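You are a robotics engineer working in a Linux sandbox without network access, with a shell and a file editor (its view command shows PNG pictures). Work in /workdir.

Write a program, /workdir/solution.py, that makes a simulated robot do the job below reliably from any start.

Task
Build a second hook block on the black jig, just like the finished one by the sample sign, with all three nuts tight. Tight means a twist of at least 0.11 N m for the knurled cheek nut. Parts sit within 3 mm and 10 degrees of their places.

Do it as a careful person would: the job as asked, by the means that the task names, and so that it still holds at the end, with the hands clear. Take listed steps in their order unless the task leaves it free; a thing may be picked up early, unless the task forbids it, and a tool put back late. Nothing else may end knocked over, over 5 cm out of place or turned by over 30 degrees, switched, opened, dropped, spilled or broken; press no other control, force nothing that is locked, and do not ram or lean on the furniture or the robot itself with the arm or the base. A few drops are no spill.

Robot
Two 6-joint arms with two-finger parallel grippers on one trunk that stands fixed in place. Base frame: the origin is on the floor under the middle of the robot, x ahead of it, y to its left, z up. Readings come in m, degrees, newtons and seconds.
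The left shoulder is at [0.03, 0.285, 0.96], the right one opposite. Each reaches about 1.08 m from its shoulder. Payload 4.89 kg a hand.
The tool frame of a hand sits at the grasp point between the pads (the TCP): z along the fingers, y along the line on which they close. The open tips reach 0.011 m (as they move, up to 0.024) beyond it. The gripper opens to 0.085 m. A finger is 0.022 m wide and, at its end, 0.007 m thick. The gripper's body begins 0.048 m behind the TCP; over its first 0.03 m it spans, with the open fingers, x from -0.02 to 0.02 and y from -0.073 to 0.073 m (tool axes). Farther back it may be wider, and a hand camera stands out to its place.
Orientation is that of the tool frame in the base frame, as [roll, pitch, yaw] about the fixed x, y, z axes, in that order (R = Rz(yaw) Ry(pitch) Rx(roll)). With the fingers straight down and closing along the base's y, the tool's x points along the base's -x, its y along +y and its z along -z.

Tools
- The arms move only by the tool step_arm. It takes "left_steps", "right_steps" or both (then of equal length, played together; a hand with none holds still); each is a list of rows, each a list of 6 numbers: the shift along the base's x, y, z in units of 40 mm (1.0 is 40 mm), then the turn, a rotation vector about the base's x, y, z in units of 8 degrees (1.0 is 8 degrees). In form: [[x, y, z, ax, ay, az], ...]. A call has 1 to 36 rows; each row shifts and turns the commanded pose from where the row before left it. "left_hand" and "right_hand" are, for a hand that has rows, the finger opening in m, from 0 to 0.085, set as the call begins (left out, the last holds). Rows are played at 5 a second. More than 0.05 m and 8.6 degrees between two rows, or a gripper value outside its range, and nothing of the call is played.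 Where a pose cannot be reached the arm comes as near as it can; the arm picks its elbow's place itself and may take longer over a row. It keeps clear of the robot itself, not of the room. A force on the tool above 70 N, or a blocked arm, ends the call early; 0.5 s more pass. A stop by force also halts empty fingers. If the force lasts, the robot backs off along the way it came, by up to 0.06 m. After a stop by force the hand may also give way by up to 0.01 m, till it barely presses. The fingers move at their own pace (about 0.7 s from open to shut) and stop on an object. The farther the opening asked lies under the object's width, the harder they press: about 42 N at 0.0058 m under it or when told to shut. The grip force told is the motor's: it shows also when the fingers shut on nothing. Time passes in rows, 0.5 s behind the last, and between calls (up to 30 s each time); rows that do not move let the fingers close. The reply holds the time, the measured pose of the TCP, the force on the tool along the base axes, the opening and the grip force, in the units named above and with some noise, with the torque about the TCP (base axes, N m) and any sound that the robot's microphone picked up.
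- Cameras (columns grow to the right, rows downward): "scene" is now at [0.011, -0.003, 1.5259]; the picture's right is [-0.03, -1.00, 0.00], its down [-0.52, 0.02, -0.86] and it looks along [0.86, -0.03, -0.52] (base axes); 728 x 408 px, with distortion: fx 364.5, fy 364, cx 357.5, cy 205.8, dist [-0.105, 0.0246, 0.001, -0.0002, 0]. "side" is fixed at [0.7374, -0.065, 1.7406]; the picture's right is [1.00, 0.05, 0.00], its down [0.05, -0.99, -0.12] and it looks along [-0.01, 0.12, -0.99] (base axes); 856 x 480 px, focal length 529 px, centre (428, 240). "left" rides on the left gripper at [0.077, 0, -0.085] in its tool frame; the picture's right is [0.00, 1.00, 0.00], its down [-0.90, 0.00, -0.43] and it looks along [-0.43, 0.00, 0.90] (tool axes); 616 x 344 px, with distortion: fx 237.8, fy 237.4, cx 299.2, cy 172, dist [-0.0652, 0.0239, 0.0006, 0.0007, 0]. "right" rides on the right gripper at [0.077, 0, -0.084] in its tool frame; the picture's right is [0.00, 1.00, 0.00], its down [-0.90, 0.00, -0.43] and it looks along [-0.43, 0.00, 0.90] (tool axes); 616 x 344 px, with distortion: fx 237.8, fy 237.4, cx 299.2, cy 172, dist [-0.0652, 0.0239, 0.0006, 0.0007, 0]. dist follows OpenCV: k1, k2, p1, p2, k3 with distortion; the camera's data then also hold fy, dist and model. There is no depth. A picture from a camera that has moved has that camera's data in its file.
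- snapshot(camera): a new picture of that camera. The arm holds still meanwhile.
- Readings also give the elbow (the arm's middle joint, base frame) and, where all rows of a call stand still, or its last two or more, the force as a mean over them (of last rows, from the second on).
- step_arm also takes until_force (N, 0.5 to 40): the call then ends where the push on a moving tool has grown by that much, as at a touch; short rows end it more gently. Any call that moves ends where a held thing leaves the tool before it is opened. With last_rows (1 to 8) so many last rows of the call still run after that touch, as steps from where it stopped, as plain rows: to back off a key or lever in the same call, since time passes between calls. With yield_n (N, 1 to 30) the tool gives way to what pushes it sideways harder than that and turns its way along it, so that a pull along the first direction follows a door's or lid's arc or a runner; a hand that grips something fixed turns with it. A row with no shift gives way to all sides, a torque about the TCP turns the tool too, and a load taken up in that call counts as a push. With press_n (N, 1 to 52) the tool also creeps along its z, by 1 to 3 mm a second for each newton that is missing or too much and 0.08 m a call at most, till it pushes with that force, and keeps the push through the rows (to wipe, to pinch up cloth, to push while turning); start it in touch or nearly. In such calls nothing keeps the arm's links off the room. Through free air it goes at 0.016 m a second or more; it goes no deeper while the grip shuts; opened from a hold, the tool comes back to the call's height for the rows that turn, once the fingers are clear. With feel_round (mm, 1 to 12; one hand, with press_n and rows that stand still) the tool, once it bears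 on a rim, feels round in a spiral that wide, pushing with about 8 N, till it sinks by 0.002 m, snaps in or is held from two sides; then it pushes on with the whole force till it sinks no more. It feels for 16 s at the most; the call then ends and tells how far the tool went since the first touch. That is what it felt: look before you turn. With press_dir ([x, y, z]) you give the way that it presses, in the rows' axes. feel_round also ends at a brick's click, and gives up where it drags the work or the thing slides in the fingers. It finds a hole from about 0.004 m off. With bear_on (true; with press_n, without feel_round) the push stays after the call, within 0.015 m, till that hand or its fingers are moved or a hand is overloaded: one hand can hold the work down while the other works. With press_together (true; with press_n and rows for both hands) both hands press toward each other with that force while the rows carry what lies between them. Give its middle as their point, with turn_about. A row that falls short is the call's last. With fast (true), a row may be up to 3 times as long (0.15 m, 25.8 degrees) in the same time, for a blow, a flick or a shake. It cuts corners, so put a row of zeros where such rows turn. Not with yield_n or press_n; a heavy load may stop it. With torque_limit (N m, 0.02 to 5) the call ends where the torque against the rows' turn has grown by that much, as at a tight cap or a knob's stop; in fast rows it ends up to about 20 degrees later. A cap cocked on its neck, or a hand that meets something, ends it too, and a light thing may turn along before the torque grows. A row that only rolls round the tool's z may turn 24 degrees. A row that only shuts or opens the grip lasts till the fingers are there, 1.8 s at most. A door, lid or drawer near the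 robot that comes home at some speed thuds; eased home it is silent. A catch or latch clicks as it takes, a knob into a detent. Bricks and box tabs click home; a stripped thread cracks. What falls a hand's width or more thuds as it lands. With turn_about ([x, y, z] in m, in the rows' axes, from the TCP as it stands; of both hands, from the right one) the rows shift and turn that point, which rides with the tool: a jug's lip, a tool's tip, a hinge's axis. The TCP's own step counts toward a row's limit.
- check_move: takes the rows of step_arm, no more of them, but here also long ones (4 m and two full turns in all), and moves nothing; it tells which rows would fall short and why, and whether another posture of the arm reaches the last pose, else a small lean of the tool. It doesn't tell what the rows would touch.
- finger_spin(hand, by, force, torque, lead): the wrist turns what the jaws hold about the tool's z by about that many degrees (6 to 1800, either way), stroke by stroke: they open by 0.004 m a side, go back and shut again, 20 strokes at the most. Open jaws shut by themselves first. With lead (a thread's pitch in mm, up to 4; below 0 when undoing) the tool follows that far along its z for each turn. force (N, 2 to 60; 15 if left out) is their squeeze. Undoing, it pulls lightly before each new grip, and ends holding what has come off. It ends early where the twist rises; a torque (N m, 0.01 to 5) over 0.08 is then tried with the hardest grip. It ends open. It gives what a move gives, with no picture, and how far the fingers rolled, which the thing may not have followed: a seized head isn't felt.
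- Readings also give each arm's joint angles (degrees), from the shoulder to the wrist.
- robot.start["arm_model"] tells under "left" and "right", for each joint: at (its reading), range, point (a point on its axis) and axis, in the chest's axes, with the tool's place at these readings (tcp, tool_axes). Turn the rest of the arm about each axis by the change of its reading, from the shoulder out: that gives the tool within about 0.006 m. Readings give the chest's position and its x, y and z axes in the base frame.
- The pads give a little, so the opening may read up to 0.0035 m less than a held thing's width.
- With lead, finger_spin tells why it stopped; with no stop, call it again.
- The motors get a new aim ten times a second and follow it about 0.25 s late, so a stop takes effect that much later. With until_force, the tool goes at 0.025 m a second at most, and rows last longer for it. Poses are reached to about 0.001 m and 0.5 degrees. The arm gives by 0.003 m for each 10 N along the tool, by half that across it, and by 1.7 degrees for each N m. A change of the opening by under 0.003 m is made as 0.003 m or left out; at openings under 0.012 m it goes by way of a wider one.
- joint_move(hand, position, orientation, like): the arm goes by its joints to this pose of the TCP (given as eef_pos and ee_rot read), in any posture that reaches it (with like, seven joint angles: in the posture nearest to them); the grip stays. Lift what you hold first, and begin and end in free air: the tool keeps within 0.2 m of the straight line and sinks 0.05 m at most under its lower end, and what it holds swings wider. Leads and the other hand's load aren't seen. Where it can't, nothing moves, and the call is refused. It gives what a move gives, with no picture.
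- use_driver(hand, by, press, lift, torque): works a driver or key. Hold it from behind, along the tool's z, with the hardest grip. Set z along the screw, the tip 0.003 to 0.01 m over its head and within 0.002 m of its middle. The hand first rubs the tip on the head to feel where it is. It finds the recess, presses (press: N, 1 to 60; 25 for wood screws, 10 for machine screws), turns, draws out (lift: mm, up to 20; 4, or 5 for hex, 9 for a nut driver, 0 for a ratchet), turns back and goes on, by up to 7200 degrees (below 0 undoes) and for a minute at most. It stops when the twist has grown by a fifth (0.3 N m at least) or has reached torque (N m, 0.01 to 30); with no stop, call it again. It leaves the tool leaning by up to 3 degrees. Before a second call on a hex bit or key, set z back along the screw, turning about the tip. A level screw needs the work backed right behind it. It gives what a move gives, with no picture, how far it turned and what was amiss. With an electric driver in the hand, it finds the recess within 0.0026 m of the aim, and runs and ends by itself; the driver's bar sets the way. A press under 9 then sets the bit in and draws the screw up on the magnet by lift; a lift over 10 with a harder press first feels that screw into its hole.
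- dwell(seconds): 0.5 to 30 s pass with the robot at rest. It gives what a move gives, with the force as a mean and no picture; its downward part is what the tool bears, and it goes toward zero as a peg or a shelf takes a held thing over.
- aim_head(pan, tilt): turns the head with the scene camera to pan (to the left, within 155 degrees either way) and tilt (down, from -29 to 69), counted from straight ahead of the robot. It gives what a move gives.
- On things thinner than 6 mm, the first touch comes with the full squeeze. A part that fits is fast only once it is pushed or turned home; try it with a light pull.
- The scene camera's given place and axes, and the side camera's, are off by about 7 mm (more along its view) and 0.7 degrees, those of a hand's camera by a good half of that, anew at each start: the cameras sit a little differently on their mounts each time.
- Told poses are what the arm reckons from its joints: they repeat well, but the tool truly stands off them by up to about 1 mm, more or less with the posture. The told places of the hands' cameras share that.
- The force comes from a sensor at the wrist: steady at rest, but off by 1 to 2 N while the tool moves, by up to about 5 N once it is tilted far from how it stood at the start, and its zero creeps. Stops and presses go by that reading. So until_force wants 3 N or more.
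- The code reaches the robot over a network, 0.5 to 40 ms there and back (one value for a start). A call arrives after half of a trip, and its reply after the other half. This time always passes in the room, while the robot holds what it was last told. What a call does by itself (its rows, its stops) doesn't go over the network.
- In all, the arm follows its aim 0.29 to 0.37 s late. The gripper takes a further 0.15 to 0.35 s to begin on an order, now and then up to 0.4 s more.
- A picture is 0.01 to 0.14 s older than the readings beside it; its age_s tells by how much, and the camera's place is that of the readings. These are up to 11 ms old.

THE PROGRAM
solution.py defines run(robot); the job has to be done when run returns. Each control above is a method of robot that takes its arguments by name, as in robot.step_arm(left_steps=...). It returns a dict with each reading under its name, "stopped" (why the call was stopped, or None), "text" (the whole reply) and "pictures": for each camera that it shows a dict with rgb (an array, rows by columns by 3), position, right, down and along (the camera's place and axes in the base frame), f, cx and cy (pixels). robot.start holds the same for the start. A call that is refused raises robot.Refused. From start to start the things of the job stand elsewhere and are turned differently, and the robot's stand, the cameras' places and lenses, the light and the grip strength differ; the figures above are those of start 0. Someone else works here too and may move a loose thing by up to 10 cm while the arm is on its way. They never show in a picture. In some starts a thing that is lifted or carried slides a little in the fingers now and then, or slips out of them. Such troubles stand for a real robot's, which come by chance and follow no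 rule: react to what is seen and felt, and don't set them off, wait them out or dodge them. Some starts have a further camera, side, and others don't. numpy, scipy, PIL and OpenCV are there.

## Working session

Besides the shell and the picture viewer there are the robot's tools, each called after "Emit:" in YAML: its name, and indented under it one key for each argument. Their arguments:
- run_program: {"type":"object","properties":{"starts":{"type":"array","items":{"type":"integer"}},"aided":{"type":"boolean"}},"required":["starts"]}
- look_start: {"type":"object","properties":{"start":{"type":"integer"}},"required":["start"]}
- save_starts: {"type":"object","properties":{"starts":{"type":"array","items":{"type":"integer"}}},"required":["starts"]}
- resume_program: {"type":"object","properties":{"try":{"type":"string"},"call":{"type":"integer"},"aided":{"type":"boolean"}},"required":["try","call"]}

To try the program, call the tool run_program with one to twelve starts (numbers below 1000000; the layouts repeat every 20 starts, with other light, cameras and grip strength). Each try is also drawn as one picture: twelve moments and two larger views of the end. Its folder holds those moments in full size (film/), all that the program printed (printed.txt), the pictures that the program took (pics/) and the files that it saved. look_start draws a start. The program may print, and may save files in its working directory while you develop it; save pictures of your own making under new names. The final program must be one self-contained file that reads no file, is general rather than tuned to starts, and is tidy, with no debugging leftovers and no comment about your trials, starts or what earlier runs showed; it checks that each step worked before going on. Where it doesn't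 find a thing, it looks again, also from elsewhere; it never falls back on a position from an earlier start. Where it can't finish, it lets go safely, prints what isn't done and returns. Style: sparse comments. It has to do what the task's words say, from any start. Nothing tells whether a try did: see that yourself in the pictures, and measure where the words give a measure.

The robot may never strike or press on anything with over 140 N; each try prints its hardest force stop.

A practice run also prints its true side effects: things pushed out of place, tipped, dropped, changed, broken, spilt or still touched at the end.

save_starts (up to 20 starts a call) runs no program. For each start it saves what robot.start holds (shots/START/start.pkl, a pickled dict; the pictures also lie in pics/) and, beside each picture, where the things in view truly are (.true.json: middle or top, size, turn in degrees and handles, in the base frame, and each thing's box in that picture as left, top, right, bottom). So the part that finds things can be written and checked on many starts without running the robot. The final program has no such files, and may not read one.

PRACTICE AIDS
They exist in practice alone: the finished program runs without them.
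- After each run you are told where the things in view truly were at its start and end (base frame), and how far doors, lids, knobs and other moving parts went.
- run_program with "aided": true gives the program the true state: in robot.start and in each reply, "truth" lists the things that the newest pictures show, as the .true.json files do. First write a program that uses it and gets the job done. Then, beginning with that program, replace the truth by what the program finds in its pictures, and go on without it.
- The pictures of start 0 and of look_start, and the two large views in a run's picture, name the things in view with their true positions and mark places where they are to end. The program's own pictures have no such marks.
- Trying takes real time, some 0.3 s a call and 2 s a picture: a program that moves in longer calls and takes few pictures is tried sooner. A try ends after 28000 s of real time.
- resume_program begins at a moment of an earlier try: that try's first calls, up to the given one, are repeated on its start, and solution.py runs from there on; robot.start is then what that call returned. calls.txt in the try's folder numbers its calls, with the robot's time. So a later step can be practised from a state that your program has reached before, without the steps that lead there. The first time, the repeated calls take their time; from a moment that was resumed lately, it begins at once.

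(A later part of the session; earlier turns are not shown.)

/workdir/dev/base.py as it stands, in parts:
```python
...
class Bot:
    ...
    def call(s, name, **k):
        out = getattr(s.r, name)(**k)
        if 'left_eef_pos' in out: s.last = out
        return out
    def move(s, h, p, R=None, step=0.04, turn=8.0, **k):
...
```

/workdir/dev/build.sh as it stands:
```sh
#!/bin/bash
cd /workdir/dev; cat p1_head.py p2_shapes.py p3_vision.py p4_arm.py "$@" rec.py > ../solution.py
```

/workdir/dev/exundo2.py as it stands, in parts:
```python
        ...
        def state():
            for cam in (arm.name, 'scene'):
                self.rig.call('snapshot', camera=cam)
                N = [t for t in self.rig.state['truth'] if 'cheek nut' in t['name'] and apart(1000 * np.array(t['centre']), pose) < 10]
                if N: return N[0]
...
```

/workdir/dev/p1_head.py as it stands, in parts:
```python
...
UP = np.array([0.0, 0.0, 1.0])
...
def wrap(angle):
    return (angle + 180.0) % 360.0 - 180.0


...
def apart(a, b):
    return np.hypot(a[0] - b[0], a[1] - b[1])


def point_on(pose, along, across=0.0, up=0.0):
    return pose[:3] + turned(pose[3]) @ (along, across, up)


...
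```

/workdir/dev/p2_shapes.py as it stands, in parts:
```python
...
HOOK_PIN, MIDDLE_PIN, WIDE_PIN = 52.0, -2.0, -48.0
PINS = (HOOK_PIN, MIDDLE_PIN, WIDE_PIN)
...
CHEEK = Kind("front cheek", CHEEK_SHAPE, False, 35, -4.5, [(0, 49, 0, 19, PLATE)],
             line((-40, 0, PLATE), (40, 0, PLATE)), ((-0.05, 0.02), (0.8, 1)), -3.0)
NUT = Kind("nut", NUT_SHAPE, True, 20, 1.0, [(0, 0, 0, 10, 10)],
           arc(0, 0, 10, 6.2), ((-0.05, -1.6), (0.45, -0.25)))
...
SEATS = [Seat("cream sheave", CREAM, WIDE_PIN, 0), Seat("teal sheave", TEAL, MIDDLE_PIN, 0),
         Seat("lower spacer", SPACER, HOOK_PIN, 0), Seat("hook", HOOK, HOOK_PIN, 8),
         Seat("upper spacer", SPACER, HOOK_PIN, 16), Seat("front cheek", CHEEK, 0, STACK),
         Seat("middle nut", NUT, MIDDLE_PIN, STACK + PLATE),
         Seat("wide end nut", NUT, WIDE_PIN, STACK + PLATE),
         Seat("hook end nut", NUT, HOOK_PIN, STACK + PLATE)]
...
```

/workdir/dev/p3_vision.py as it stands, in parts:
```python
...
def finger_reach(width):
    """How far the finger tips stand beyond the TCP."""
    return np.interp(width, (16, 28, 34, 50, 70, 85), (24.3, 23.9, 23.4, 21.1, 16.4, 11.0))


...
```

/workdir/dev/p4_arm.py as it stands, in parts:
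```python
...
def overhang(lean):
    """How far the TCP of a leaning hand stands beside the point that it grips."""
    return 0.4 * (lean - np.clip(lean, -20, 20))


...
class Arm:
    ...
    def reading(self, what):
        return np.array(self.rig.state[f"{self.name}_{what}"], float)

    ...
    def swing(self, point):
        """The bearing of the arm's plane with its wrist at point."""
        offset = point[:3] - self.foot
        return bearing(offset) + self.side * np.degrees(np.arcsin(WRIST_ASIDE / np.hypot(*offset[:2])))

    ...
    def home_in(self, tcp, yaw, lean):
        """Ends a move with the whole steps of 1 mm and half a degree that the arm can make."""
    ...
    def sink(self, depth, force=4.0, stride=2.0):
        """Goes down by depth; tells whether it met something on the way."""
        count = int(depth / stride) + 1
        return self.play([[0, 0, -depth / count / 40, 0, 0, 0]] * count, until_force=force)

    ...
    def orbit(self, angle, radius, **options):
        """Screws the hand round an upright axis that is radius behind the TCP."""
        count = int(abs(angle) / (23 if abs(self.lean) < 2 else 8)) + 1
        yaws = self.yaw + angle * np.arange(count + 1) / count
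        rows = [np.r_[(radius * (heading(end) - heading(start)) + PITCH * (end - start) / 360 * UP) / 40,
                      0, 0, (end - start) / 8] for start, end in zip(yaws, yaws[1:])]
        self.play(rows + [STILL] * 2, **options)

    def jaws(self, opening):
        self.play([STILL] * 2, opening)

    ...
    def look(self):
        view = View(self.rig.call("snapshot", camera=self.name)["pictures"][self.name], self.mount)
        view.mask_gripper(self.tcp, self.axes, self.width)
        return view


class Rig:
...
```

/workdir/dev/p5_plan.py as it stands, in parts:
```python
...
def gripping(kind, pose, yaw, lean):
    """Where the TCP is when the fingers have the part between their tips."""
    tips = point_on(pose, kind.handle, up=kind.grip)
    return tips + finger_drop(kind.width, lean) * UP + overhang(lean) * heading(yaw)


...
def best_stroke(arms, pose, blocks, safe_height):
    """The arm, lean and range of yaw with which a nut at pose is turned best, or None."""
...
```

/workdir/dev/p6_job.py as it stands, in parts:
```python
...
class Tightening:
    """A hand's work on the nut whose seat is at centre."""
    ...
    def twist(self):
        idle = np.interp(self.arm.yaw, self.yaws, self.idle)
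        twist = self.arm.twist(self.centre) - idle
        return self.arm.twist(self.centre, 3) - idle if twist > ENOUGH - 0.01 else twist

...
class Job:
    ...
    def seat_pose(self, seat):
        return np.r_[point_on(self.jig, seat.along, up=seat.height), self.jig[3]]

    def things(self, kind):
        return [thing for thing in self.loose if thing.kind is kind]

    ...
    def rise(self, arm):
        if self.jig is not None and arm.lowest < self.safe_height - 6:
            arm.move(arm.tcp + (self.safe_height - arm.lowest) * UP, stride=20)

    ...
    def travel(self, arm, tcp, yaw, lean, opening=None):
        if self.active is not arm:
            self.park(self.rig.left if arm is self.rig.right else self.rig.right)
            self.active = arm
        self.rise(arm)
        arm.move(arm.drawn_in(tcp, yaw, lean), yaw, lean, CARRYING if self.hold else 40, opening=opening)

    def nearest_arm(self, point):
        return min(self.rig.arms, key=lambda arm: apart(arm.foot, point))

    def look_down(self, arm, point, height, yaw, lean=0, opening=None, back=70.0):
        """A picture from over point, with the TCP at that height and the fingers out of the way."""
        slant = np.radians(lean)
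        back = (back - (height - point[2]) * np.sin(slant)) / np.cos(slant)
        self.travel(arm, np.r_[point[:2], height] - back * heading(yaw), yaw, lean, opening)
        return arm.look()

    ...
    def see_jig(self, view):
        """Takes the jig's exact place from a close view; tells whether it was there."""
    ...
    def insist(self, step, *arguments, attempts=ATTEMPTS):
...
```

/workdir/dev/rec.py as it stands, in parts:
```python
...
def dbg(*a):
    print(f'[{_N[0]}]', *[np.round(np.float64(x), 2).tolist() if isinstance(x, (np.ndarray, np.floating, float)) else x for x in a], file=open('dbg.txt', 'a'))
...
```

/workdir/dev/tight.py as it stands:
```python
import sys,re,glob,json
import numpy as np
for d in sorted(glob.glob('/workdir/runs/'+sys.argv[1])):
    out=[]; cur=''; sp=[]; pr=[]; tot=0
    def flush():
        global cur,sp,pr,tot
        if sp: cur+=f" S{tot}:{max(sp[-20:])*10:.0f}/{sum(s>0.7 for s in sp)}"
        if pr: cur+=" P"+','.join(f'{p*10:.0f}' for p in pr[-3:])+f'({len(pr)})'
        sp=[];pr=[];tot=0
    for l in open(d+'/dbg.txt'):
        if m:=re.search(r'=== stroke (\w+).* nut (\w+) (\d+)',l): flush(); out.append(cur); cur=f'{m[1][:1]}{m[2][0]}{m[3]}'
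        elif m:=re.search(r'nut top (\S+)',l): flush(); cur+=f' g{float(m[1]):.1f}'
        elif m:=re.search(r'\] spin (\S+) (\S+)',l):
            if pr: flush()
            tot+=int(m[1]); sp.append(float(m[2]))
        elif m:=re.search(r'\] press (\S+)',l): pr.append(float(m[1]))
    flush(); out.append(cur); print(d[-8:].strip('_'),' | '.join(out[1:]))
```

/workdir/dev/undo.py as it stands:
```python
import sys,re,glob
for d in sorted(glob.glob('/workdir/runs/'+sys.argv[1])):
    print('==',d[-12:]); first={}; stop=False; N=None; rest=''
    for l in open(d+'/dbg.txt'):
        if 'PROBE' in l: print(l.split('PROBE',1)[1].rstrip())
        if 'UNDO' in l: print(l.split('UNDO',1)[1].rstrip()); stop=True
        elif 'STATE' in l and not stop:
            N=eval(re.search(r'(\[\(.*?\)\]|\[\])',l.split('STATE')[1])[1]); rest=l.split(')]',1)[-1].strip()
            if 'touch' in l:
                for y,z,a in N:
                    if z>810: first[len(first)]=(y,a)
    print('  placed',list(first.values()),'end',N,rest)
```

Emit:
run_program:
  starts: [207,206,211,217,236,111]
  aided: true

```text
start 207: the program ran to its end; ended at 2221 s after 1373 calls; force stops 0; side effects: none; picture: runs/042_start207/film.png
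truly, at the start (base frame, m): small cream sheave middle [0.87, 0.385, 0.772], turned 70.0 degrees; large teal sheave middle [0.847, 0.224, 0.772], turned 28.0 degrees; hook spacer middle [0.883, 0.325, 0.764], turned -146.0 degrees; red hook middle [0.734, 0.299, 0.764], turned 140.0 degrees; hook spacer middle [0.828, 0.308, 0.764], turned -156.0 degrees; front cheek middle [0.638, 0.234, 0.77], turned -131.0 degrees; knurled cheek nut middle [0.638, 0.152, 0.765], turned -165.0 degrees; knurled cheek nut middle [0.589, 0.078, 0.765], turned -81.0 degrees; knurled cheek nut middle [0.408, -0.031, 0.765], turned 170.0 degrees; finished hook block middle [0.528, -0.045, 0.779], turned -135.0 degrees; sample sign middle [0.58, -0.092, 0.773], turned -135.0 degrees; broken mainspring middle [0.674, -0.077, 0.764], turned -135.0 degrees; cheek rest middle [0.635, 0.231, 0.764], turned -131.0 degrees; kitchen scale tare button middle [0.561, -0.194, 0.779], slid to -0.0 (shut 0.0, open 0.002); pinned back cheek middle [0.717, 0.109, 0.793], turned -135.0 degrees; zero button middle [0.782, -0.067, 0.783], slid to -0.0 (shut 0.0, open 0.003)
truly, at the end (base frame, m): small cream sheave middle [0.752, 0.143, 0.788], turned 69.0 degrees; large teal sheave middle [0.719, 0.111, 0.788], turned 44.0 degrees; hook spacer middle [0.681, 0.074, 0.78], turned -154.0 degrees; red hook middle [0.666, 0.058, 0.788], turned -135.0 degrees; hook spacer middle [0.681, 0.074, 0.796], turned -125.0 degrees; front cheek middle [0.718, 0.11, 0.801], turned -136.0 degrees; knurled cheek nut middle [0.752, 0.143, 0.808], turned -164.0 degrees; knurled cheek nut middle [0.719, 0.111, 0.808], turned -126.0 degrees; knurled cheek nut middle [0.681, 0.073, 0.807], turned 117.0 degrees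; kitchen scale tare button middle [0.561, -0.194, 0.779], slid to -0.0 (shut 0.0, open 0.002); cheek rest middle [0.636, 0.231, 0.764], turned -131.0 degrees; kitchen scale middle [0.661, -0.216, 0.769], turned -135.0 degrees; sample sign middle [0.58, -0.092, 0.773], turned -135.0 degrees; finished hook block middle [0.528, -0.045, 0.779], turned -135.0 degrees
truly, parts that move: kitchen scale tare button slides from 0 (shut) to 2 (open) mm: -0 at the start, -0 to -0 on the way, -0 at the end; zero button slides from 0 (shut) to 3 (open) mm: -0 at the start, -0 to -0 on the way, -0 at the end; tachometer spindle turns from 0 (shut) to 360 (open) degrees: -0 at the start, -0 to -0 on the way, -0 at the end; tachometer pointer turns from 0 (shut) to 270 (open) degrees: 0 at the start, 0 to 0 on the way, 0 at the end; smooth black clockwork motor winding square turns from 0 (shut) to -360 (open) degrees: 0 at the start, 0 to 0 on the way, 0 at the end; electric motor reversing lever turns from 0 (shut) to 28 (open) degrees: 0 at the start, 0 to 0 on the way, 0 at the end; smooth black motor brake lever turns from 0 (shut) to -22 (open) degrees: 0 at the start, 0 to 0 on the way, 0 at the end
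Trying again: a part slipped from the fingers
Trying again: the bench was not felt where it was seen
Trying again: the front cheek does not go onto its pin
The hook block is built: wide end nut at 0.21 N m, hook end nut at 0.21 N m, middle nut at 0.27 N m
cpu 106.7

start 206: the program ran to its end; ended at 1833 s after 1271 calls; force stops 0; side effects: none; picture: runs/042_start206/film.png
truly, at the start (base frame, m): small cream sheave middle [0.877, 0.018, 0.772], turned -78.0 degrees; large teal sheave middle [0.9, 0.103, 0.772], turned -102.0 degrees; hook spacer middle [0.633, -0.228, 0.764], turned -106.0 degrees; red hook middle [0.775, 0.104, 0.764], turned 60.0 degrees; hook spacer middle [0.853, 0.149, 0.764], turned 142.0 degrees; front cheek middle [0.66, 0.017, 0.77], turned -124.0 degrees; knurled cheek nut middle [0.628, -0.1, 0.765], turned -114.0 degrees; knurled cheek nut middle [0.531, -0.16, 0.765], turned -141.0 degrees; knurled cheek nut middle [0.459, -0.146, 0.765], turned 5.0 degrees; kitchen scale tare button middle [0.562, -0.406, 0.779], slid to -0.0 (shut 0.0, open 0.002); finished hook block middle [0.528, -0.257, 0.779], turned -135.0 degrees; sample sign middle [0.58, -0.304, 0.773], turned -135.0 degrees; kitchen scale middle [0.661, -0.428, 0.769], turned -135.0 degrees; broken mainspring middle [0.674, -0.289, 0.764], turned -135.0 degrees; cheek rest middle [0.658, 0.014, 0.764], turned -124.0 degrees; zero button middle [0.782, -0.279, 0.783], slid to -0.0 (shut 0.0, open 0.003)
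truly, at the end (base frame, m): small cream sheave middle [0.752, -0.069, 0.788], turned -110.0 degrees; large teal sheave middle [0.719, -0.101, 0.788], turned -88.0 degrees; hook spacer middle [0.681, -0.138, 0.78], turned -107.0 degrees; red hook middle [0.665, -0.153, 0.788], turned -137.0 degrees; hook spacer middle [0.68, -0.138, 0.796], turned -175.0 degrees; front cheek middle [0.718, -0.102, 0.801], turned -136.0 degrees; knurled cheek nut middle [0.719, -0.101, 0.807], turned 108.0 degrees; knurled cheek nut middle [0.752, -0.069, 0.807], turned 106.0 degrees; knurled cheek nut middle [0.68, -0.138, 0.807], turned -134.0 degrees; kitchen scale tare button middle [0.562, -0.406, 0.779], slid to -0.0 (shut 0.0, open 0.002); finished hook block middle [0.528, -0.257, 0.779], turned -135.0 degrees; sample sign middle [0.58, -0.304, 0.773], turned -135.0 degrees; kitchen scale middle [0.661, -0.428, 0.769], turned -135.0 degrees; broken mainspring middle [0.674, -0.289, 0.764], turned -135.0 degrees; zero button middle [0.782, -0.279, 0.783], slid to -0.0 (shut 0.0, open 0.003)
truly, parts that move: kitchen scale tare button slides from 0 (shut) to 2 (open) mm: -0 at the start, -0 to -0 on the way, -0 at the end; zero button slides from 0 (shut) to 3 (open) mm: -0 at the start, -0 to -0 on the way, -0 at the end; tachometer spindle turns from 0 (shut) to 360 (open) degrees: -0 at the start, -0 to -0 on the way, -0 at the end; tachometer pointer turns from 0 (shut) to 270 (open) degrees: 0 at the start, 0 to 0 on the way, 0 at the end
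Trying again: a part slipped from the fingers
The hook block is built: wide end nut at 0.23 N m, hook end nut at 0.18 N m, middle nut at 0.24 N m
cpu 76.4

start 211: the program ran to its end; ended at 1761 s after 1170 calls; force stops 0; side effects: none; picture: runs/042_start211/film.png
truly, at the start (base frame, m): small cream sheave middle [0.636, 0.174, 0.772], turned 120.0 degrees; large teal sheave middle [0.781, 0.098, 0.772], turned 2.0 degrees; hook spacer middle [0.601, 0.04, 0.764], turned 40.0 degrees; red hook middle [0.746, 0.253, 0.764], turned -15.0 degrees; hook spacer middle [0.895, 0.23, 0.764], turned 80.0 degrees; front cheek middle [0.688, 0.135, 0.77], turned -130.0 degrees; knurled cheek nut middle [0.571, 0.076, 0.765], turned 142.0 degrees; knurled cheek nut middle [0.492, -0.009, 0.765], turned 48.0 degrees; knurled cheek nut middle [0.529, 0.097, 0.765], turned 137.0 degrees; finished hook block middle [0.492, -0.151, 0.779], turned -135.0 degrees; sample sign middle [0.545, -0.198, 0.773], turned -135.0 degrees; broken mainspring middle [0.639, -0.183, 0.764], turned -135.0 degrees; cheek rest middle [0.686, 0.132, 0.764], turned -130.0 degrees; kitchen scale tare button middle [0.526, -0.3, 0.779], slid to -0.0 (shut 0.0, open 0.002); pinned back cheek middle [0.682, 0.003, 0.793], turned -135.0 degrees; zero button middle [0.746, -0.173, 0.783], slid to -0.0 (shut 0.0, open 0.003)
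truly, at the end (base frame, m): small cream sheave middle [0.715, 0.036, 0.788], turned 119.0 degrees; large teal sheave middle [0.682, 0.004, 0.788], turned 30.0 degrees; hook spacer middle [0.643, -0.034, 0.78], turned 40.0 degrees; red hook middle [0.629, -0.049, 0.788], turned -135.0 degrees; hook spacer middle [0.644, -0.034, 0.796], turned 124.0 degrees; front cheek middle [0.681, 0.002, 0.801], turned -136.0 degrees; knurled cheek nut middle [0.682, 0.004, 0.808], turned 141.0 degrees; knurled cheek nut middle [0.644, -0.034, 0.807], turned -1.0 degrees; knurled cheek nut middle [0.716, 0.036, 0.808], turned 136.0 degrees; kitchen scale tare button middle [0.526, -0.3, 0.779], slid to -0.0 (shut 0.0, open 0.002); kitchen scale middle [0.626, -0.322, 0.769], turned -135.0 degrees; sample sign middle [0.545, -0.198, 0.773], turned -135.0 degrees; finished hook block middle [0.492, -0.151, 0.779], turned -135.0 degrees; broken mainspring middle [0.639, -0.183, 0.764], turned -135.0 degrees; cheek rest middle [0.685, 0.132, 0.764], turned -129.0 degrees; zero button middle [0.746, -0.173, 0.783], slid to -0.0 (shut 0.0, open 0.003)
truly, parts that move: kitchen scale tare button slides from 0 (shut) to 2 (open) mm: -0 at the start, -0 to -0 on the way, -0 at the end; zero button slides from 0 (shut) to 3 (open) mm: -0 at the start, -0 to -0 on the way, -0 at the end; tachometer spindle turns from 0 (shut) to 360 (open) degrees: -0 at the start, -0 to -0 on the way, -0 at the end; tachometer pointer turns from 0 (shut) to 270 (open) degrees: 0 at the start, 0 to 0 on the way, 0 at the end; electric motor reversing lever turns from 0 (shut) to 28 (open) degrees: 0 at the start, 0 to 0 on the way, 0 at the end
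The hook block is built: wide end nut at 0.25 N m, hook end nut at 0.18 N m, middle nut at 0.22 N m
cpu 56.9

start 217: the program ran to its end; ended at 1708 s after 1195 calls; force stops 0; side effects: none; picture: runs/042_start217/film.png
truly, at the start (base frame, m): small cream sheave middle [0.569, 0.021, 0.772], turned -21.0 degrees; large teal sheave middle [0.895, 0.315, 0.772], turned 110.0 degrees; hook spacer middle [0.713, 0.33, 0.764], turned 163.0 degrees; red hook middle [0.743, 0.216, 0.764], turned -98.0 degrees; hook spacer middle [0.765, 0.151, 0.764], turned -122.0 degrees; front cheek middle [0.6, 0.19, 0.77], turned -129.0 degrees; knurled cheek nut middle [0.53, 0.101, 0.765], turned -154.0 degrees; knurled cheek nut middle [0.504, 0.061, 0.765], turned -141.0 degrees; knurled cheek nut middle [0.428, 0.029, 0.765], turned -82.0 degrees; kitchen scale tare button middle [0.526, -0.229, 0.779], slid to -0.0 (shut 0.0, open 0.002); sample sign middle [0.544, -0.127, 0.773], turned -135.0 degrees; finished hook block middle [0.492, -0.081, 0.779], turned -135.0 degrees; broken mainspring middle [0.639, -0.113, 0.764], turned -135.0 degrees; kitchen scale middle [0.626, -0.251, 0.769], turned -135.0 degrees; zero button middle [0.746, -0.103, 0.783], slid to -0.0 (shut 0.0, open 0.003); hand tachometer middle [0.763, -0.092, 0.772], turned 33.0 degrees
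truly, at the end (base frame, m): small cream sheave middle [0.717, 0.108, 0.788], turned -21.0 degrees; large teal sheave middle [0.684, 0.075, 0.788], turned 110.0 degrees; hook spacer middle [0.646, 0.037, 0.78], turned 161.0 degrees; red hook middle [0.631, 0.022, 0.788], turned -135.0 degrees; hook spacer middle [0.646, 0.037, 0.796], turned -93.0 degrees; front cheek middle [0.683, 0.074, 0.801], turned -135.0 degrees; knurled cheek nut middle [0.717, 0.108, 0.807], turned 73.0 degrees; knurled cheek nut middle [0.646, 0.037, 0.807], turned 82.0 degrees; knurled cheek nut middle [0.684, 0.075, 0.807], turned 146.0 degrees; kitchen scale tare button middle [0.526, -0.229, 0.779], slid to -0.0 (shut 0.0, open 0.002); kitchen scale middle [0.626, -0.251, 0.769], turned -135.0 degrees; cheek rest middle [0.597, 0.187, 0.764], turned -129.0 degrees; sample sign middle [0.544, -0.127, 0.773], turned -135.0 degrees; finished hook block middle [0.492, -0.081, 0.779], turned -135.0 degrees; broken mainspring middle [0.639, -0.113, 0.764], turned -135.0 degrees
truly, parts that move: kitchen scale tare button slides from 0 (shut) to 2 (open) mm: -0 at the start, -0 to -0 on the way, -0 at the end; zero button slides from 0 (shut) to 3 (open) mm: -0 at the start, -0 to -0 on the way, -0 at the end; tachometer spindle turns from 0 (shut) to 360 (open) degrees: -0 at the start, -0 to -0 on the way, -0 at the end; tachometer pointer turns from 0 (shut) to 270 (open) degrees: 0 at the start, 0 to 0 on the way, 0 at the end; smooth black clockwork motor winding square turns from 0 (shut) to -360 (open) degrees: 0 at the start, 0 to 0 on the way, 0 at the end; outer terminal nut turns from 0 (shut) to 360 (open) degrees: -0 at the start, -0 to -0 on the way, -0 at the end; electric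 motor reversing lever turns from 0 (shut) to 28 (open) degrees: 0 at the start, 0 to 0 on the way, 0 at the end
The hook block is built: wide end nut at 0.19 N m, hook end nut at 0.19 N m, middle nut at 0.26 N m
cpu 57.7

start 236: the program ran to its end; ended at 2232 s after 1577 calls; force stops 0; side effects: none; picture: runs/042_start236/film.png
truly, at the start (base frame, m): small cream sheave middle [0.88, 0.007, 0.772], turned 48.0 degrees; large teal sheave middle [0.95, 0.09, 0.772], turned -82.0 degrees; hook spacer middle [0.626, -0.043, 0.764], turned -3.0 degrees; red hook middle [0.828, 0.188, 0.764], turned 51.0 degrees; hook spacer middle [0.832, 0.1, 0.764], turned 176.0 degrees; front cheek middle [0.69, 0.03, 0.77], turned -119.0 degrees; knurled cheek nut middle [0.612, -0.1, 0.765], turned 54.0 degrees; knurled cheek nut middle [0.579, -0.07, 0.765], turned -146.0 degrees; knurled cheek nut middle [0.523, -0.132, 0.765], turned -35.0 degrees; cheek rest middle [0.688, 0.026, 0.764], turned -119.0 degrees; kitchen scale tare button middle [0.597, -0.37, 0.779], slid to -0.0 (shut 0.0, open 0.002); sample sign middle [0.615, -0.269, 0.773], turned -135.0 degrees; kitchen scale middle [0.697, -0.392, 0.769], turned -135.0 degrees; finished hook block middle [0.563, -0.222, 0.779], turned -135.0 degrees; broken mainspring middle [0.709, -0.254, 0.764], turned -135.0 degrees; pinned back cheek middle [0.752, -0.068, 0.793], turned -135.0 degrees
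truly, at the end (base frame, m): small cream sheave middle [0.787, -0.035, 0.788], turned 63.0 degrees; large teal sheave middle [0.754, -0.067, 0.788], turned -53.0 degrees; hook spacer middle [0.715, -0.104, 0.78], turned -2.0 degrees; red hook middle [0.699, -0.119, 0.788], turned -137.0 degrees; hook spacer middle [0.714, -0.104, 0.796], turned -139.0 degrees; front cheek middle [0.753, -0.068, 0.801], turned -136.0 degrees; knurled cheek nut middle [0.787, -0.035, 0.807], turned -72.0 degrees; knurled cheek nut middle [0.753, -0.067, 0.807], turned 71.0 degrees; knurled cheek nut middle [0.715, -0.104, 0.807], turned -170.0 degrees; kitchen scale tare button middle [0.597, -0.37, 0.779], slid to -0.0 (shut 0.0, open 0.002); finished hook block middle [0.563, -0.222, 0.779], turned -135.0 degrees; sample sign middle [0.615, -0.269, 0.773], turned -135.0 degrees; kitchen scale middle [0.697, -0.392, 0.769], turned -135.0 degrees; broken mainspring middle [0.709, -0.254, 0.764], turned -135.0 degrees
truly, parts that move: kitchen scale tare button slides from 0 (shut) to 2 (open) mm: -0 at the start, -0 to -0 on the way, -0 at the end; zero button slides from 0 (shut) to 3 (open) mm: -0 at the start, -0 to -0 on the way, -0 at the end; tachometer spindle turns from 0 (shut) to 360 (open) degrees: -0 at the start, -0 to -0 on the way, -0 at the end; tachometer pointer turns from 0 (shut) to 270 (open) degrees: 0 at the start, 0 to 0 on the way, 0 at the end; smooth black clockwork motor winding square turns from 0 (shut) to -360 (open) degrees: 0 at the start, 0 to 0 on the way, 0 at the end
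Trying again: the middle nut does not get tight
The hook block is built: wide end nut at 0.21 N m, hook end nut at 0.23 N m, middle nut at 0.22 N m
cpu 61.7

start 111: the program ran to its end; ended at 2299 s after 1600 calls; force stops 0; side effects: none; picture: runs/042_start111/film.png
truly, at the start (base frame, m): small cream sheave middle [0.636, 0.174, 0.772], turned 120.0 degrees; large teal sheave middle [0.781, 0.098, 0.772], turned 2.0 degrees; hook spacer middle [0.601, 0.04, 0.764], turned 40.0 degrees; red hook middle [0.746, 0.253, 0.764], turned -15.0 degrees; hook spacer middle [0.895, 0.229, 0.764], turned 80.0 degrees; front cheek middle [0.688, 0.135, 0.77], turned -130.0 degrees; knurled cheek nut middle [0.571, 0.076, 0.765], turned 142.0 degrees; knurled cheek nut middle [0.492, -0.009, 0.765], turned 48.0 degrees; knurled cheek nut middle [0.529, 0.097, 0.765], turned 137.0 degrees; finished hook block middle [0.492, -0.151, 0.779], turned -135.0 degrees; sample sign middle [0.544, -0.198, 0.773], turned -135.0 degrees; kitchen scale tare button middle [0.526, -0.3, 0.779], slid to -0.0 (shut 0.0, open 0.002); broken mainspring middle [0.639, -0.183, 0.764], turned -135.0 degrees; kitchen scale middle [0.626, -0.322, 0.769], turned -135.0 degrees; zero button middle [0.746, -0.174, 0.783], slid to -0.0 (shut 0.0, open 0.003); pinned back cheek middle [0.682, 0.003, 0.793], turned -135.0 degrees
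truly, at the end (base frame, m): small cream sheave middle [0.717, 0.037, 0.788], turned 119.0 degrees; large teal sheave middle [0.684, 0.005, 0.788], turned 30.0 degrees; hook spacer middle [0.645, -0.032, 0.78], turned 41.0 degrees; red hook middle [0.63, -0.047, 0.788], turned -136.0 degrees; hook spacer middle [0.645, -0.033, 0.796], turned 128.0 degrees; front cheek middle [0.683, 0.004, 0.801], turned -136.0 degrees; knurled cheek nut middle [0.684, 0.005, 0.807], turned 0.0 degrees; knurled cheek nut middle [0.645, -0.033, 0.807], turned -74.0 degrees; knurled cheek nut middle [0.717, 0.037, 0.807], turned 17.0 degrees; kitchen scale tare button middle [0.526, -0.3, 0.779], slid to -0.0 (shut 0.0, open 0.002); kitchen scale middle [0.626, -0.322, 0.769], turned -135.0 degrees; sample sign middle [0.544, -0.198, 0.773], turned -135.0 degrees; finished hook block middle [0.492, -0.151, 0.779], turned -135.0 degrees; broken mainspring middle [0.639, -0.183, 0.764], turned -135.0 degrees; cheek rest middle [0.686, 0.132, 0.764], turned -130.0 degrees; zero button middle [0.746, -0.174, 0.783], slid to -0.0 (shut 0.0, open 0.003)
truly, parts that move: kitchen scale tare button slides from 0 (shut) to 2 (open) mm: -0 at the start, -0 to -0 on the way, -0 at the end; zero button slides from 0 (shut) to 3 (open) mm: -0 at the start, -0 to -0 on the way, -0 at the end; tachometer spindle turns from 0 (shut) to 360 (open) degrees: -0 at the start, -0 to -0 on the way, -0 at the end; tachometer pointer turns from 0 (shut) to 270 (open) degrees: 0 at the start, 0 to 0 on the way, 0 at the end; electric motor reversing lever turns from 0 (shut) to 28 (open) degrees: 0 at the start, 0 to 0 on the way, 0 at the end
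The hook block is built: wide end nut at 0.15 N m, hook end nut at 0.14 N m, middle nut at 0.13 N m
cpu 61.0
```

```bash
cd /workdir && cp dev/old/final_a.py solution.py; cd dev; python tight.py '042*'; python undo.py '042*'
```

```text
start111 hl0 g4.4 S2030:14/20 g0.3 P12,13,17(8) | ml0 g5.2 S2376:14/20 g0.1 P11,13,15(9) S107:11/20 g0.2 P11,15,16(9) | wl0 g5.3 S2371:16/20 g0.3 P13,16,13(8) S107:15/20 | hl0 g0.3 P14,15,15(9) S129:14/20 | ml0 g0.2 P4,11,9(5) S181:12/20 g0.2 P11,12,12(9) S122:11/19 g0.4 P6,10,10(6) S137:13/20 g0.1 g0.2 g0.2
start206 hr0 g4.9 S2012:16/20 g0.6 P20,21,24(8) | mr0 g5.6 S2305:18/7 g0.5 P13,17,4(4) S107:14/20 | wl0 g5.2 S2321:16/10 g0.4 P17,20,23(6) | hr0 g0.6 P20,19,12(7) S52:18/9 | mr0 g0.6 P3,19,24(6) g0.5 g0.4 g0.6
start207 hl0 g4.9 S2219:16/15 g-0.2 P16,19,22(6) | ml0 g5.5 S2163:32/4 g0.5 P11,16,23(3) | wl0 g5.7 S2163:26/4 g0.7 P18,20,21(4) | hl0 g-0.0 P20,17,21(6) | ml0 g0.7 P20,7,28(7) g0.5 g0.9 g-0.1
start211 hl0 g4.6 S2252:12/20 g-0.5 P20,18,21(6) | ml0 g5.4 S2178:17/7 g0.3 P17,18,21(5) | wl0 g5.5 S2163:24/4 g0.7 P19,20,25(8) | hl0 g-0.3 P18,20,14(5) S17:18/2 | ml0 g0.5 P15,19,22(7) g0.4 g0.6 g-0.3
start217 hl0 g4.6 S1940:17/5 g0.2 P17,20,23(5) | ml0 g5.2 S2284:19/3 g0.2 P16,16,24(5) | wl0 g5.2 S2380:16/20 g0.2 P14,-5,14(5) S44:19/5 | hl0 g0.2 P-2,20,8(7) S27:19/4 | ml0 g0.3 P17,21,26(6) g0.3 g0.3 g0.3
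start236 hr0 g4.7 S2128:11/20 g0.6 P16,16,10(4) S154:14/20 | ml0 g5.6 S2423:11/19 g0.3 P14,4,13(5) S149:11/19 g0.6 P6,16,22(4) | wl0 g5.4 S2400:10/20 g0.5 P14,20,21(6) | hr0 g0.6 P16,17,23(5) | ml0 g0.4 P12,20,8(5) S178:12/20 g0.4 P10,13,8(4) S166:11/20 g0.6 P15,15,14(4) S142:12/20 g0.4 P12,10,7(4) S149:12/20 | ml0 g0.8 P11,12,11(5) S132:11/20 g0.5 P14,2,22(6) g0.7 g0.6 g0.4
== 042_start111
 wide end nut left 0 z 0.807 yaw 16.0 own 0.15 gap 0.09
   undo 25N 1:-4 2:-7 2:-7 2:-8 2:-8 2:-7 2:-10 2:-13 3:-10 3:-4 3:-9 | 02
   redo 25N 2:9 2:3 1:10 1:11 1:7 1:9 1:14 1:9 1:6 1:5 1:9 1:9 | 02
 middle nut left 0 z 0.807 yaw -1.0 own 0.13 gap 0.22
   undo 26N 0:-3 0:-3 1:-5 2:-9 3:-8 3:-6 3:-4 3:-5 4:-4 4:-4 4:-4 | 02 12 02
   redo 25N 3:10 2:10 2:6 2:3 2:7 2:8 2:5 2:7 1:7 1:1 1:6 1:5 | 02
 hook end nut left 0 z 0.807 yaw -78.0 own 0.14 gap 0.19
   undo 25N 1:-4 1:-9 1:-10 1:-9 1:-8 1:-9 1:-8 2:-9 7:-8 15:-3 23:-1 | 02 12 02 12 02
   redo 22N 13:5 9:8 9:6 9:6 7:12 4:10 4:9 4:6 4:4 4:8 4:9 4:8 | 02
  placed [(-34, 48), (4, 142), (37, 136)] end [(-32, 807, -78), (5, 807, -1), (37, 807, 16)] [('red h', 788, 2), ('front', 801, 0)]
== 042_start206
 wide end nut left 0 z 0.807 yaw 105.0 own 0.23 gap 0.5
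   undo 26N 1:-4 1:-9 2:-10 2:-12 2:-9 3:-8 3:-13 3:-13 3:-16 3:-9 3:-10 | 02 12 02
   redo 26N 2:8 2:10 2:11 1:10 1:11 1:16 1:15 1:10 1:9 1:13 1:12 1:10 | 02
 middle nut right 0 z 0.807 yaw 108.0 own 0.24 gap 0.37
   undo 26N 2:-7 2:-7 2:-5 3:-5 3:-6 3:-6 4:-9 4:-7 4:-8 10:-8 18:-3 | 02
   redo 26N 9:9 8:7 7:9 4:12 2:11 2:9 2:8 2:8 1:11 1:11 1:9 0:11 | 02
 hook end nut right 0 z 0.807 yaw -134.0 own 0.18 gap 0.61
   undo 26N 1:-12 1:-11 1:-14 1:-7 2:-7 2:-19 2:-18 3:-12 3:-8 3:-9 3:-15 | 02
   redo 25N 2:15 1:8 1:10 1:15 1:12 1:10 1:12 1:19 1:10 1:4 1:11 0:15 | 02
  placed [(-140, 5), (-101, -114), (-69, -126)] end [(-139, 807, -134), (-101, 807, 108), (-69, 807, 105)] [('red h', 788, 2), ('front', 801, 0)]
== 042_start207
 bare 25,0/0:15.56(-1N) 25,0/10:16.06(-0N) -25,0/10:15.98(-0N) 52.0,0/0:52.18(-0N) -2.0,0/0:52.14(-1N) -48.0,0/0:52.04(-1N) [('red h', 764, 0), ('front', 770, 0), ('pinne', 793, 0)]
 sample 52.0,0/10:38.96(-1N) -2.0,0/10:38.76(0N) -48.0,0/10:38.66(-0N) 25,0/0:28.36(-1N) -25,0/0:28.36(-0N) -85,0/0:-0.34(-1N) [('red h', 764, 0), ('front', 770, 0), ('pinne', 793, 0)]
 stacks 52.0,0/9:40.04(-0N) -2.0,0/9:39.96(-0N) -48.0,0/9:39.84(-0N) [('red h', 787, 5), ('front', 770, 0), ('pinne', 793, 0)]
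 cheek -48.0,0/10:42.78(-1N) -2.0,0/10:42.68(0N) 52.0,0/10:42.58(-0N) 52.0,0/10:42.68(-0N) -2.0,0/10:42.58(-0N) -48.0,0/10:42.68(-0N) [('red h', 787, 3), ('front', 801, 0), ('pinne', 793, 0)]
 end 25,0/0:41.58(-1N) -25,0/0:41.68(-1N) 52.0,0/10:51.88(-2N) -2.0,0/10:52.98(-2N) -48.0,0/10:52.66(-2N) [('red h', 788, 0), ('front', 801, 0), ('pinne', 793, 0)]
 wide end nut left 0 z 0.808 yaw -164.0 own 0.21 gap 0.48
   undo 39N 4:-11 8:-11 12:-9 16:-8 20:-5 24:-4 28:-1 32:-0 40:0 48:-2 56:-3 | 00
   redo 39N 46:0 40:4 34:1 28:3 22:6 16:9 10:12 4:15 0:28 0:23 0:13 0:21 | 00
 middle nut left 0 z 0.808 yaw -126.0 own 0.27 gap 0.88
   undo 39N 4:-13 8:-14 11:-12 15:-9 20:-8 23:-4 27:-3 32:-1 39:-1 47:-1 56:-1 | 00
   redo 39N 46:2 40:2 33:4 28:4 22:6 16:10 10:12 4:14 -1:28 -1:29 -1:20 -1:14 | 00
 hook end nut left 0 z 0.807 yaw 119.0 own 0.21 gap -0.14
   undo 39N 1:-13 1:-9 2:-4 2:-10 3:-12 6:-10 9:-9 13:-7 21:-6 29:-6 37:-7 | 00 11 00 11 00 11 00
   redo 39N 27:9 21:9 15:10 9:12 3:14 1:14 0:13 0:12 -1:16 -1:15 -2:15 -2:13 | 00
  placed [(72, 171), (111, -126), (143, -164)] end [(73, 807, 119), (111, 808, -126), (143, 808, -164)] [('red h', 788, 0), ('front', 801, 0)]
== 042_start211
 wide end nut left 0 z 0.808 yaw 137.0 own 0.25 gap 0.4
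   undo 30N 2:-12 4:-12 7:-15 10:-11 14:-8 18:-8 22:-6 26:-5 34:-1 42:-2 50:-2 | 00
   redo 30N 40:2 34:3 28:5 22:5 16:8 11:13 6:13 2:13 -1:19 -1:21 -1:17 -1:6 | 00
 middle nut left 0 z 0.808 yaw 141.0 own 0.22 gap 0.6
   undo 29N 4:-13 8:-13 11:-11 15:-10 19:-6 23:-5 28:-3 31:-1 40:0 47:-3 56:-1 | 00
   redo 30N 46:1 40:2 34:2 27:3 22:4 16:7 10:12 4:17 0:17 0:12 0:9 0:17 | 00 11
 hook end nut left 0 z 0.807 yaw -2.0 own 0.18 gap -0.33
   undo 30N 1:-9 2:-8 2:-9 3:-10 3:-13 4:-13 5:-13 5:-6 5:-8 6:-8 6:-7 | 00 11 00 11
   redo 30N 5:12 4:12 4:7 4:8 3:10 3:8 3:9 2:11 2:11 2:12 1:6 1:8 | 00
  placed [(-34, 48), (4, 141), (36, 136)] end [(-33, 807, -2), (5, 808, 141), (37, 808, 136)] [('red h', 788, 0), ('front', 801, 0)]
== 042_start217
 wide end nut left 0 z 0.807 yaw 72.0 own 0.19 gap 0.26
   undo 30N 2:-8 2:-7 2:-9 2:-13 3:-11 3:-11 3:-9 3:-10 3:-14 3:-10 4:-6 | 02
   redo 29N 2:9 2:9 2:11 2:13 1:13 1:17 1:15 1:11 1:8 1:15 1:15 1:12 | 02
 middle nut left 0 z 0.807 yaw 148.0 own 0.26 gap 0.3
   undo 30N 4:-4 8:-4 12:-3 16:-3 20:-2 24:-2 28:-2 32:-2 40:-1 48:-0 56:1 | 02
   redo 30N 46:-0 40:-1 34:1 28:0 22:-1 16:5 10:5 4:8 -1:11 -1:6 -2:6 -3:8 | 02
 hook end nut left 0 z 0.807 yaw 81.0 own 0.19 gap 0.3
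   undo 30N 1:-16 2:-13 2:-15 2:-15 2:-9 3:-5 3:-8 3:-11 3:-9 3:-10 4:-15 | 02
   redo 30N 3:11 3:14 2:14 2:12 2:10 2:9 2:14 2:14 2:13 2:14 1:17 1:16 | 02
  placed [(37, -141), (75, -82), (108, -154)] end [(38, 807, 81), (76, 807, 148), (108, 807, 72)] [('red h', 788, 2), ('front', 801, 0)]
== 042_start236
 wide end nut left 0 z 0.807 yaw -72.0 own 0.21 gap 0.67
   undo 19N 1:-2 1:-3 1:-3 2:-3 2:-9 2:-4 1:-4 2:-7 2:-3 2:-5 2:-4 | 02
   redo 21N 1:3 1:7 1:10 1:7 1:8 1:14 0:12 0:7 0:4 0:11 0:8 0:7 | 02
 middle nut left 0 z 0.807 yaw 70.0 own 0.22 gap 0.59
   undo 19N 2:-6 2:-5 3:-4 3:-1 3:-2 3:-4 3:-4 3:-5 3:-2 3:-6 4:-5 | 02
   redo 19N 2:7 2:7 2:6 2:12 1:8 1:6 1:5 1:8 1:8 1:7 1:7 1:8 | 02
 hook end nut right 0 z 0.807 yaw -170.0 own 0.23 gap 0.36
   undo 18N 0:-2 1:-3 1:-6 1:-6 1:-4 1:-4 1:-5 1:-6 1:-6 1:-1 2:-3 | 02
   redo 21N 0:6 0:4 0:12 0:10 0:8 0:11 0:12 0:8 0:4 0:8 0:9 0:7 | 02
  placed [(-105, -35), (-66, -147), (-33, 54)] end [(-103, 807, -171), (-66, 807, 70), (-34, 807, -72)] [('red h', 788, 2), ('front', 801, 0)]
```

```bash
cd /workdir/dev && cat > exprobe2.py <<'E'
SPIN = True
_call = Rig.call
def _listen(self, control, **a):
    r = _call(self, control, **a)
    for l in r.get('text', '').splitlines():
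        if 'sound' in l.lower() and 'none' not in l.lower(): dbg('PROBE sound', l[:120])
    return r
Rig.call = _listen
def _probe(self, label, base, spots, arm=None):
    arm = arm or self.nearest_arm(self.jig)
    yaw = min((base[3], base[3] + 180), key=lambda y: abs(wrap(y - arm.swing(base) - 180)))
    out = []
    for along, up, opening in spots:
        p = point_on(base, along); p[2] = arm.bench + up
        tcp = p + finger_reach(opening) * UP
        try:
            self.travel(arm, np.r_[tcp[:2], self.safe_height + 26], yaw, 0, opening)
            if opening < 9: arm.home_in(np.r_[tcp[:2], self.safe_height + 26], yaw, 0)
            arm.move(tcp + 3 * UP, stride=10, until_force=5)
            arm.sink(8, 3, 0.4)
            out.append(f'{along:.0f}:{arm.lowest - arm.bench:.1f}')
        except Trouble as t:
            out.append(f'{along:.0f}:X{arm.lowest - arm.bench:.1f}')
        self.rise(arm)
    arm.look()
    dbg('PROBE', label, ' '.join(out), ' '.join(f"{t['name'][:3]}{round(1000 * t['centre'][2])}/{t.get('tilt')}" for t in self.rig.state['truth'] if t['name'] in ('front cheek', 'red hook')))
def _tighten(self, seat):
    pose = self.seat_pose(seat)
    blocks = [b for b in self.blocks() if apart(b, pose) > 1 or b[5] > 12]
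    stroke = best_stroke(self.rig.arms, pose, blocks, self.safe_height)
    arm, lean, first, last = stroke
    self.see_jig(self.look_down(arm, pose, self.jig[2] + 75, (first + last) / 2, lean, 12, 55))
    centre = self.seat_pose(seat)[:3]
    def yaw():
        for cam in (arm.name, 'scene'):
            self.rig.call('snapshot', camera=cam)
            N = [t for t in self.rig.state['truth'] if 'cheek nut' in t['name'] and apart(1000 * np.array(t['centre']), pose) < 10]
            if N: return N[0]['yaw']
    y0 = yaw(); work = Tightening(stroke, centre); radius = overhang(lean)
    tcp = gripping(NUT, np.r_[centre, 0], first, lean) + 1.2 * UP
    done = [0.0]
    def turn(total, step):
        out = []; self.travel(arm, tcp + 25 * UP, first, lean, 28); arm.move(tcp, first, lean, stride=4, until_force=5)
        while total > 0.5:
            arm.orbit(first - arm.yaw, radius); arm.home_in(tcp, first, lean); arm.jaws(12)
            while total > 0.5 and arm.yaw > last + 4:
                s = min(step, total, arm.yaw - last); arm.orbit(-s, radius); total -= s; done[0] += s
                if step < 100: out.append(f'{100 * work.twist():.0f}')
            out.append(f'(fz{arm.reading("wrist_force")[2]:.0f})' if step < 100 else ''); arm.jaws(28)
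        arm.move(arm.tcp + 20 * UP)
        dbg('PROBE   turned', round(done[0]), 'true', round((y0 - yaw()) % 360), ' '.join(out).strip())
    spots = [(73, 42, 10), (25, 42, 10), (-25, 42, 10)]
    turn(1700 if seat.along == HOOK_PIN else 2060, 400)
    for k in range(5 if seat.along == HOOK_PIN else 3):
        _probe(self, seat.name[:4], self.jig, spots + [(seat.along, 52, 10)])
        turn(120, 12)
    _probe(self, seat.name[:4], self.jig, spots + [(seat.along, 52, 10)])
def _build(self):
    self.insist(self.prepare)
    for arm in self.rig.arms: self.insist(self.feel_bench, arm)
    _probe(self, 'shoulders', self.jig, [(25, 16, 10)] + [(x, 41, 6.6) for x in PINS])
    c = self.things(CHEEK)[0].pose
    _probe(self, 'on rest', c, [(x, 11, 10) for x in (52, 25, -2, -48)])
    for seat in SEATS[:6]: self.insist(self.complete, seat)
    _probe(self, 'placed', self.jig, [(x, 42, 10) for x in (73, 52, 25, -2, -25, -48, -69)])
    for seat in (SEATS[8], SEATS[6]):
        self.insist(self.install, seat); _tighten(self, seat)
Job.build = _build
E
./build.sh p5_plan.py p6_job.py exprobe2.py; python -c "
import sys; sys.path.insert(0,'/workdir'); import solution"
```

```text
(no output)
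```

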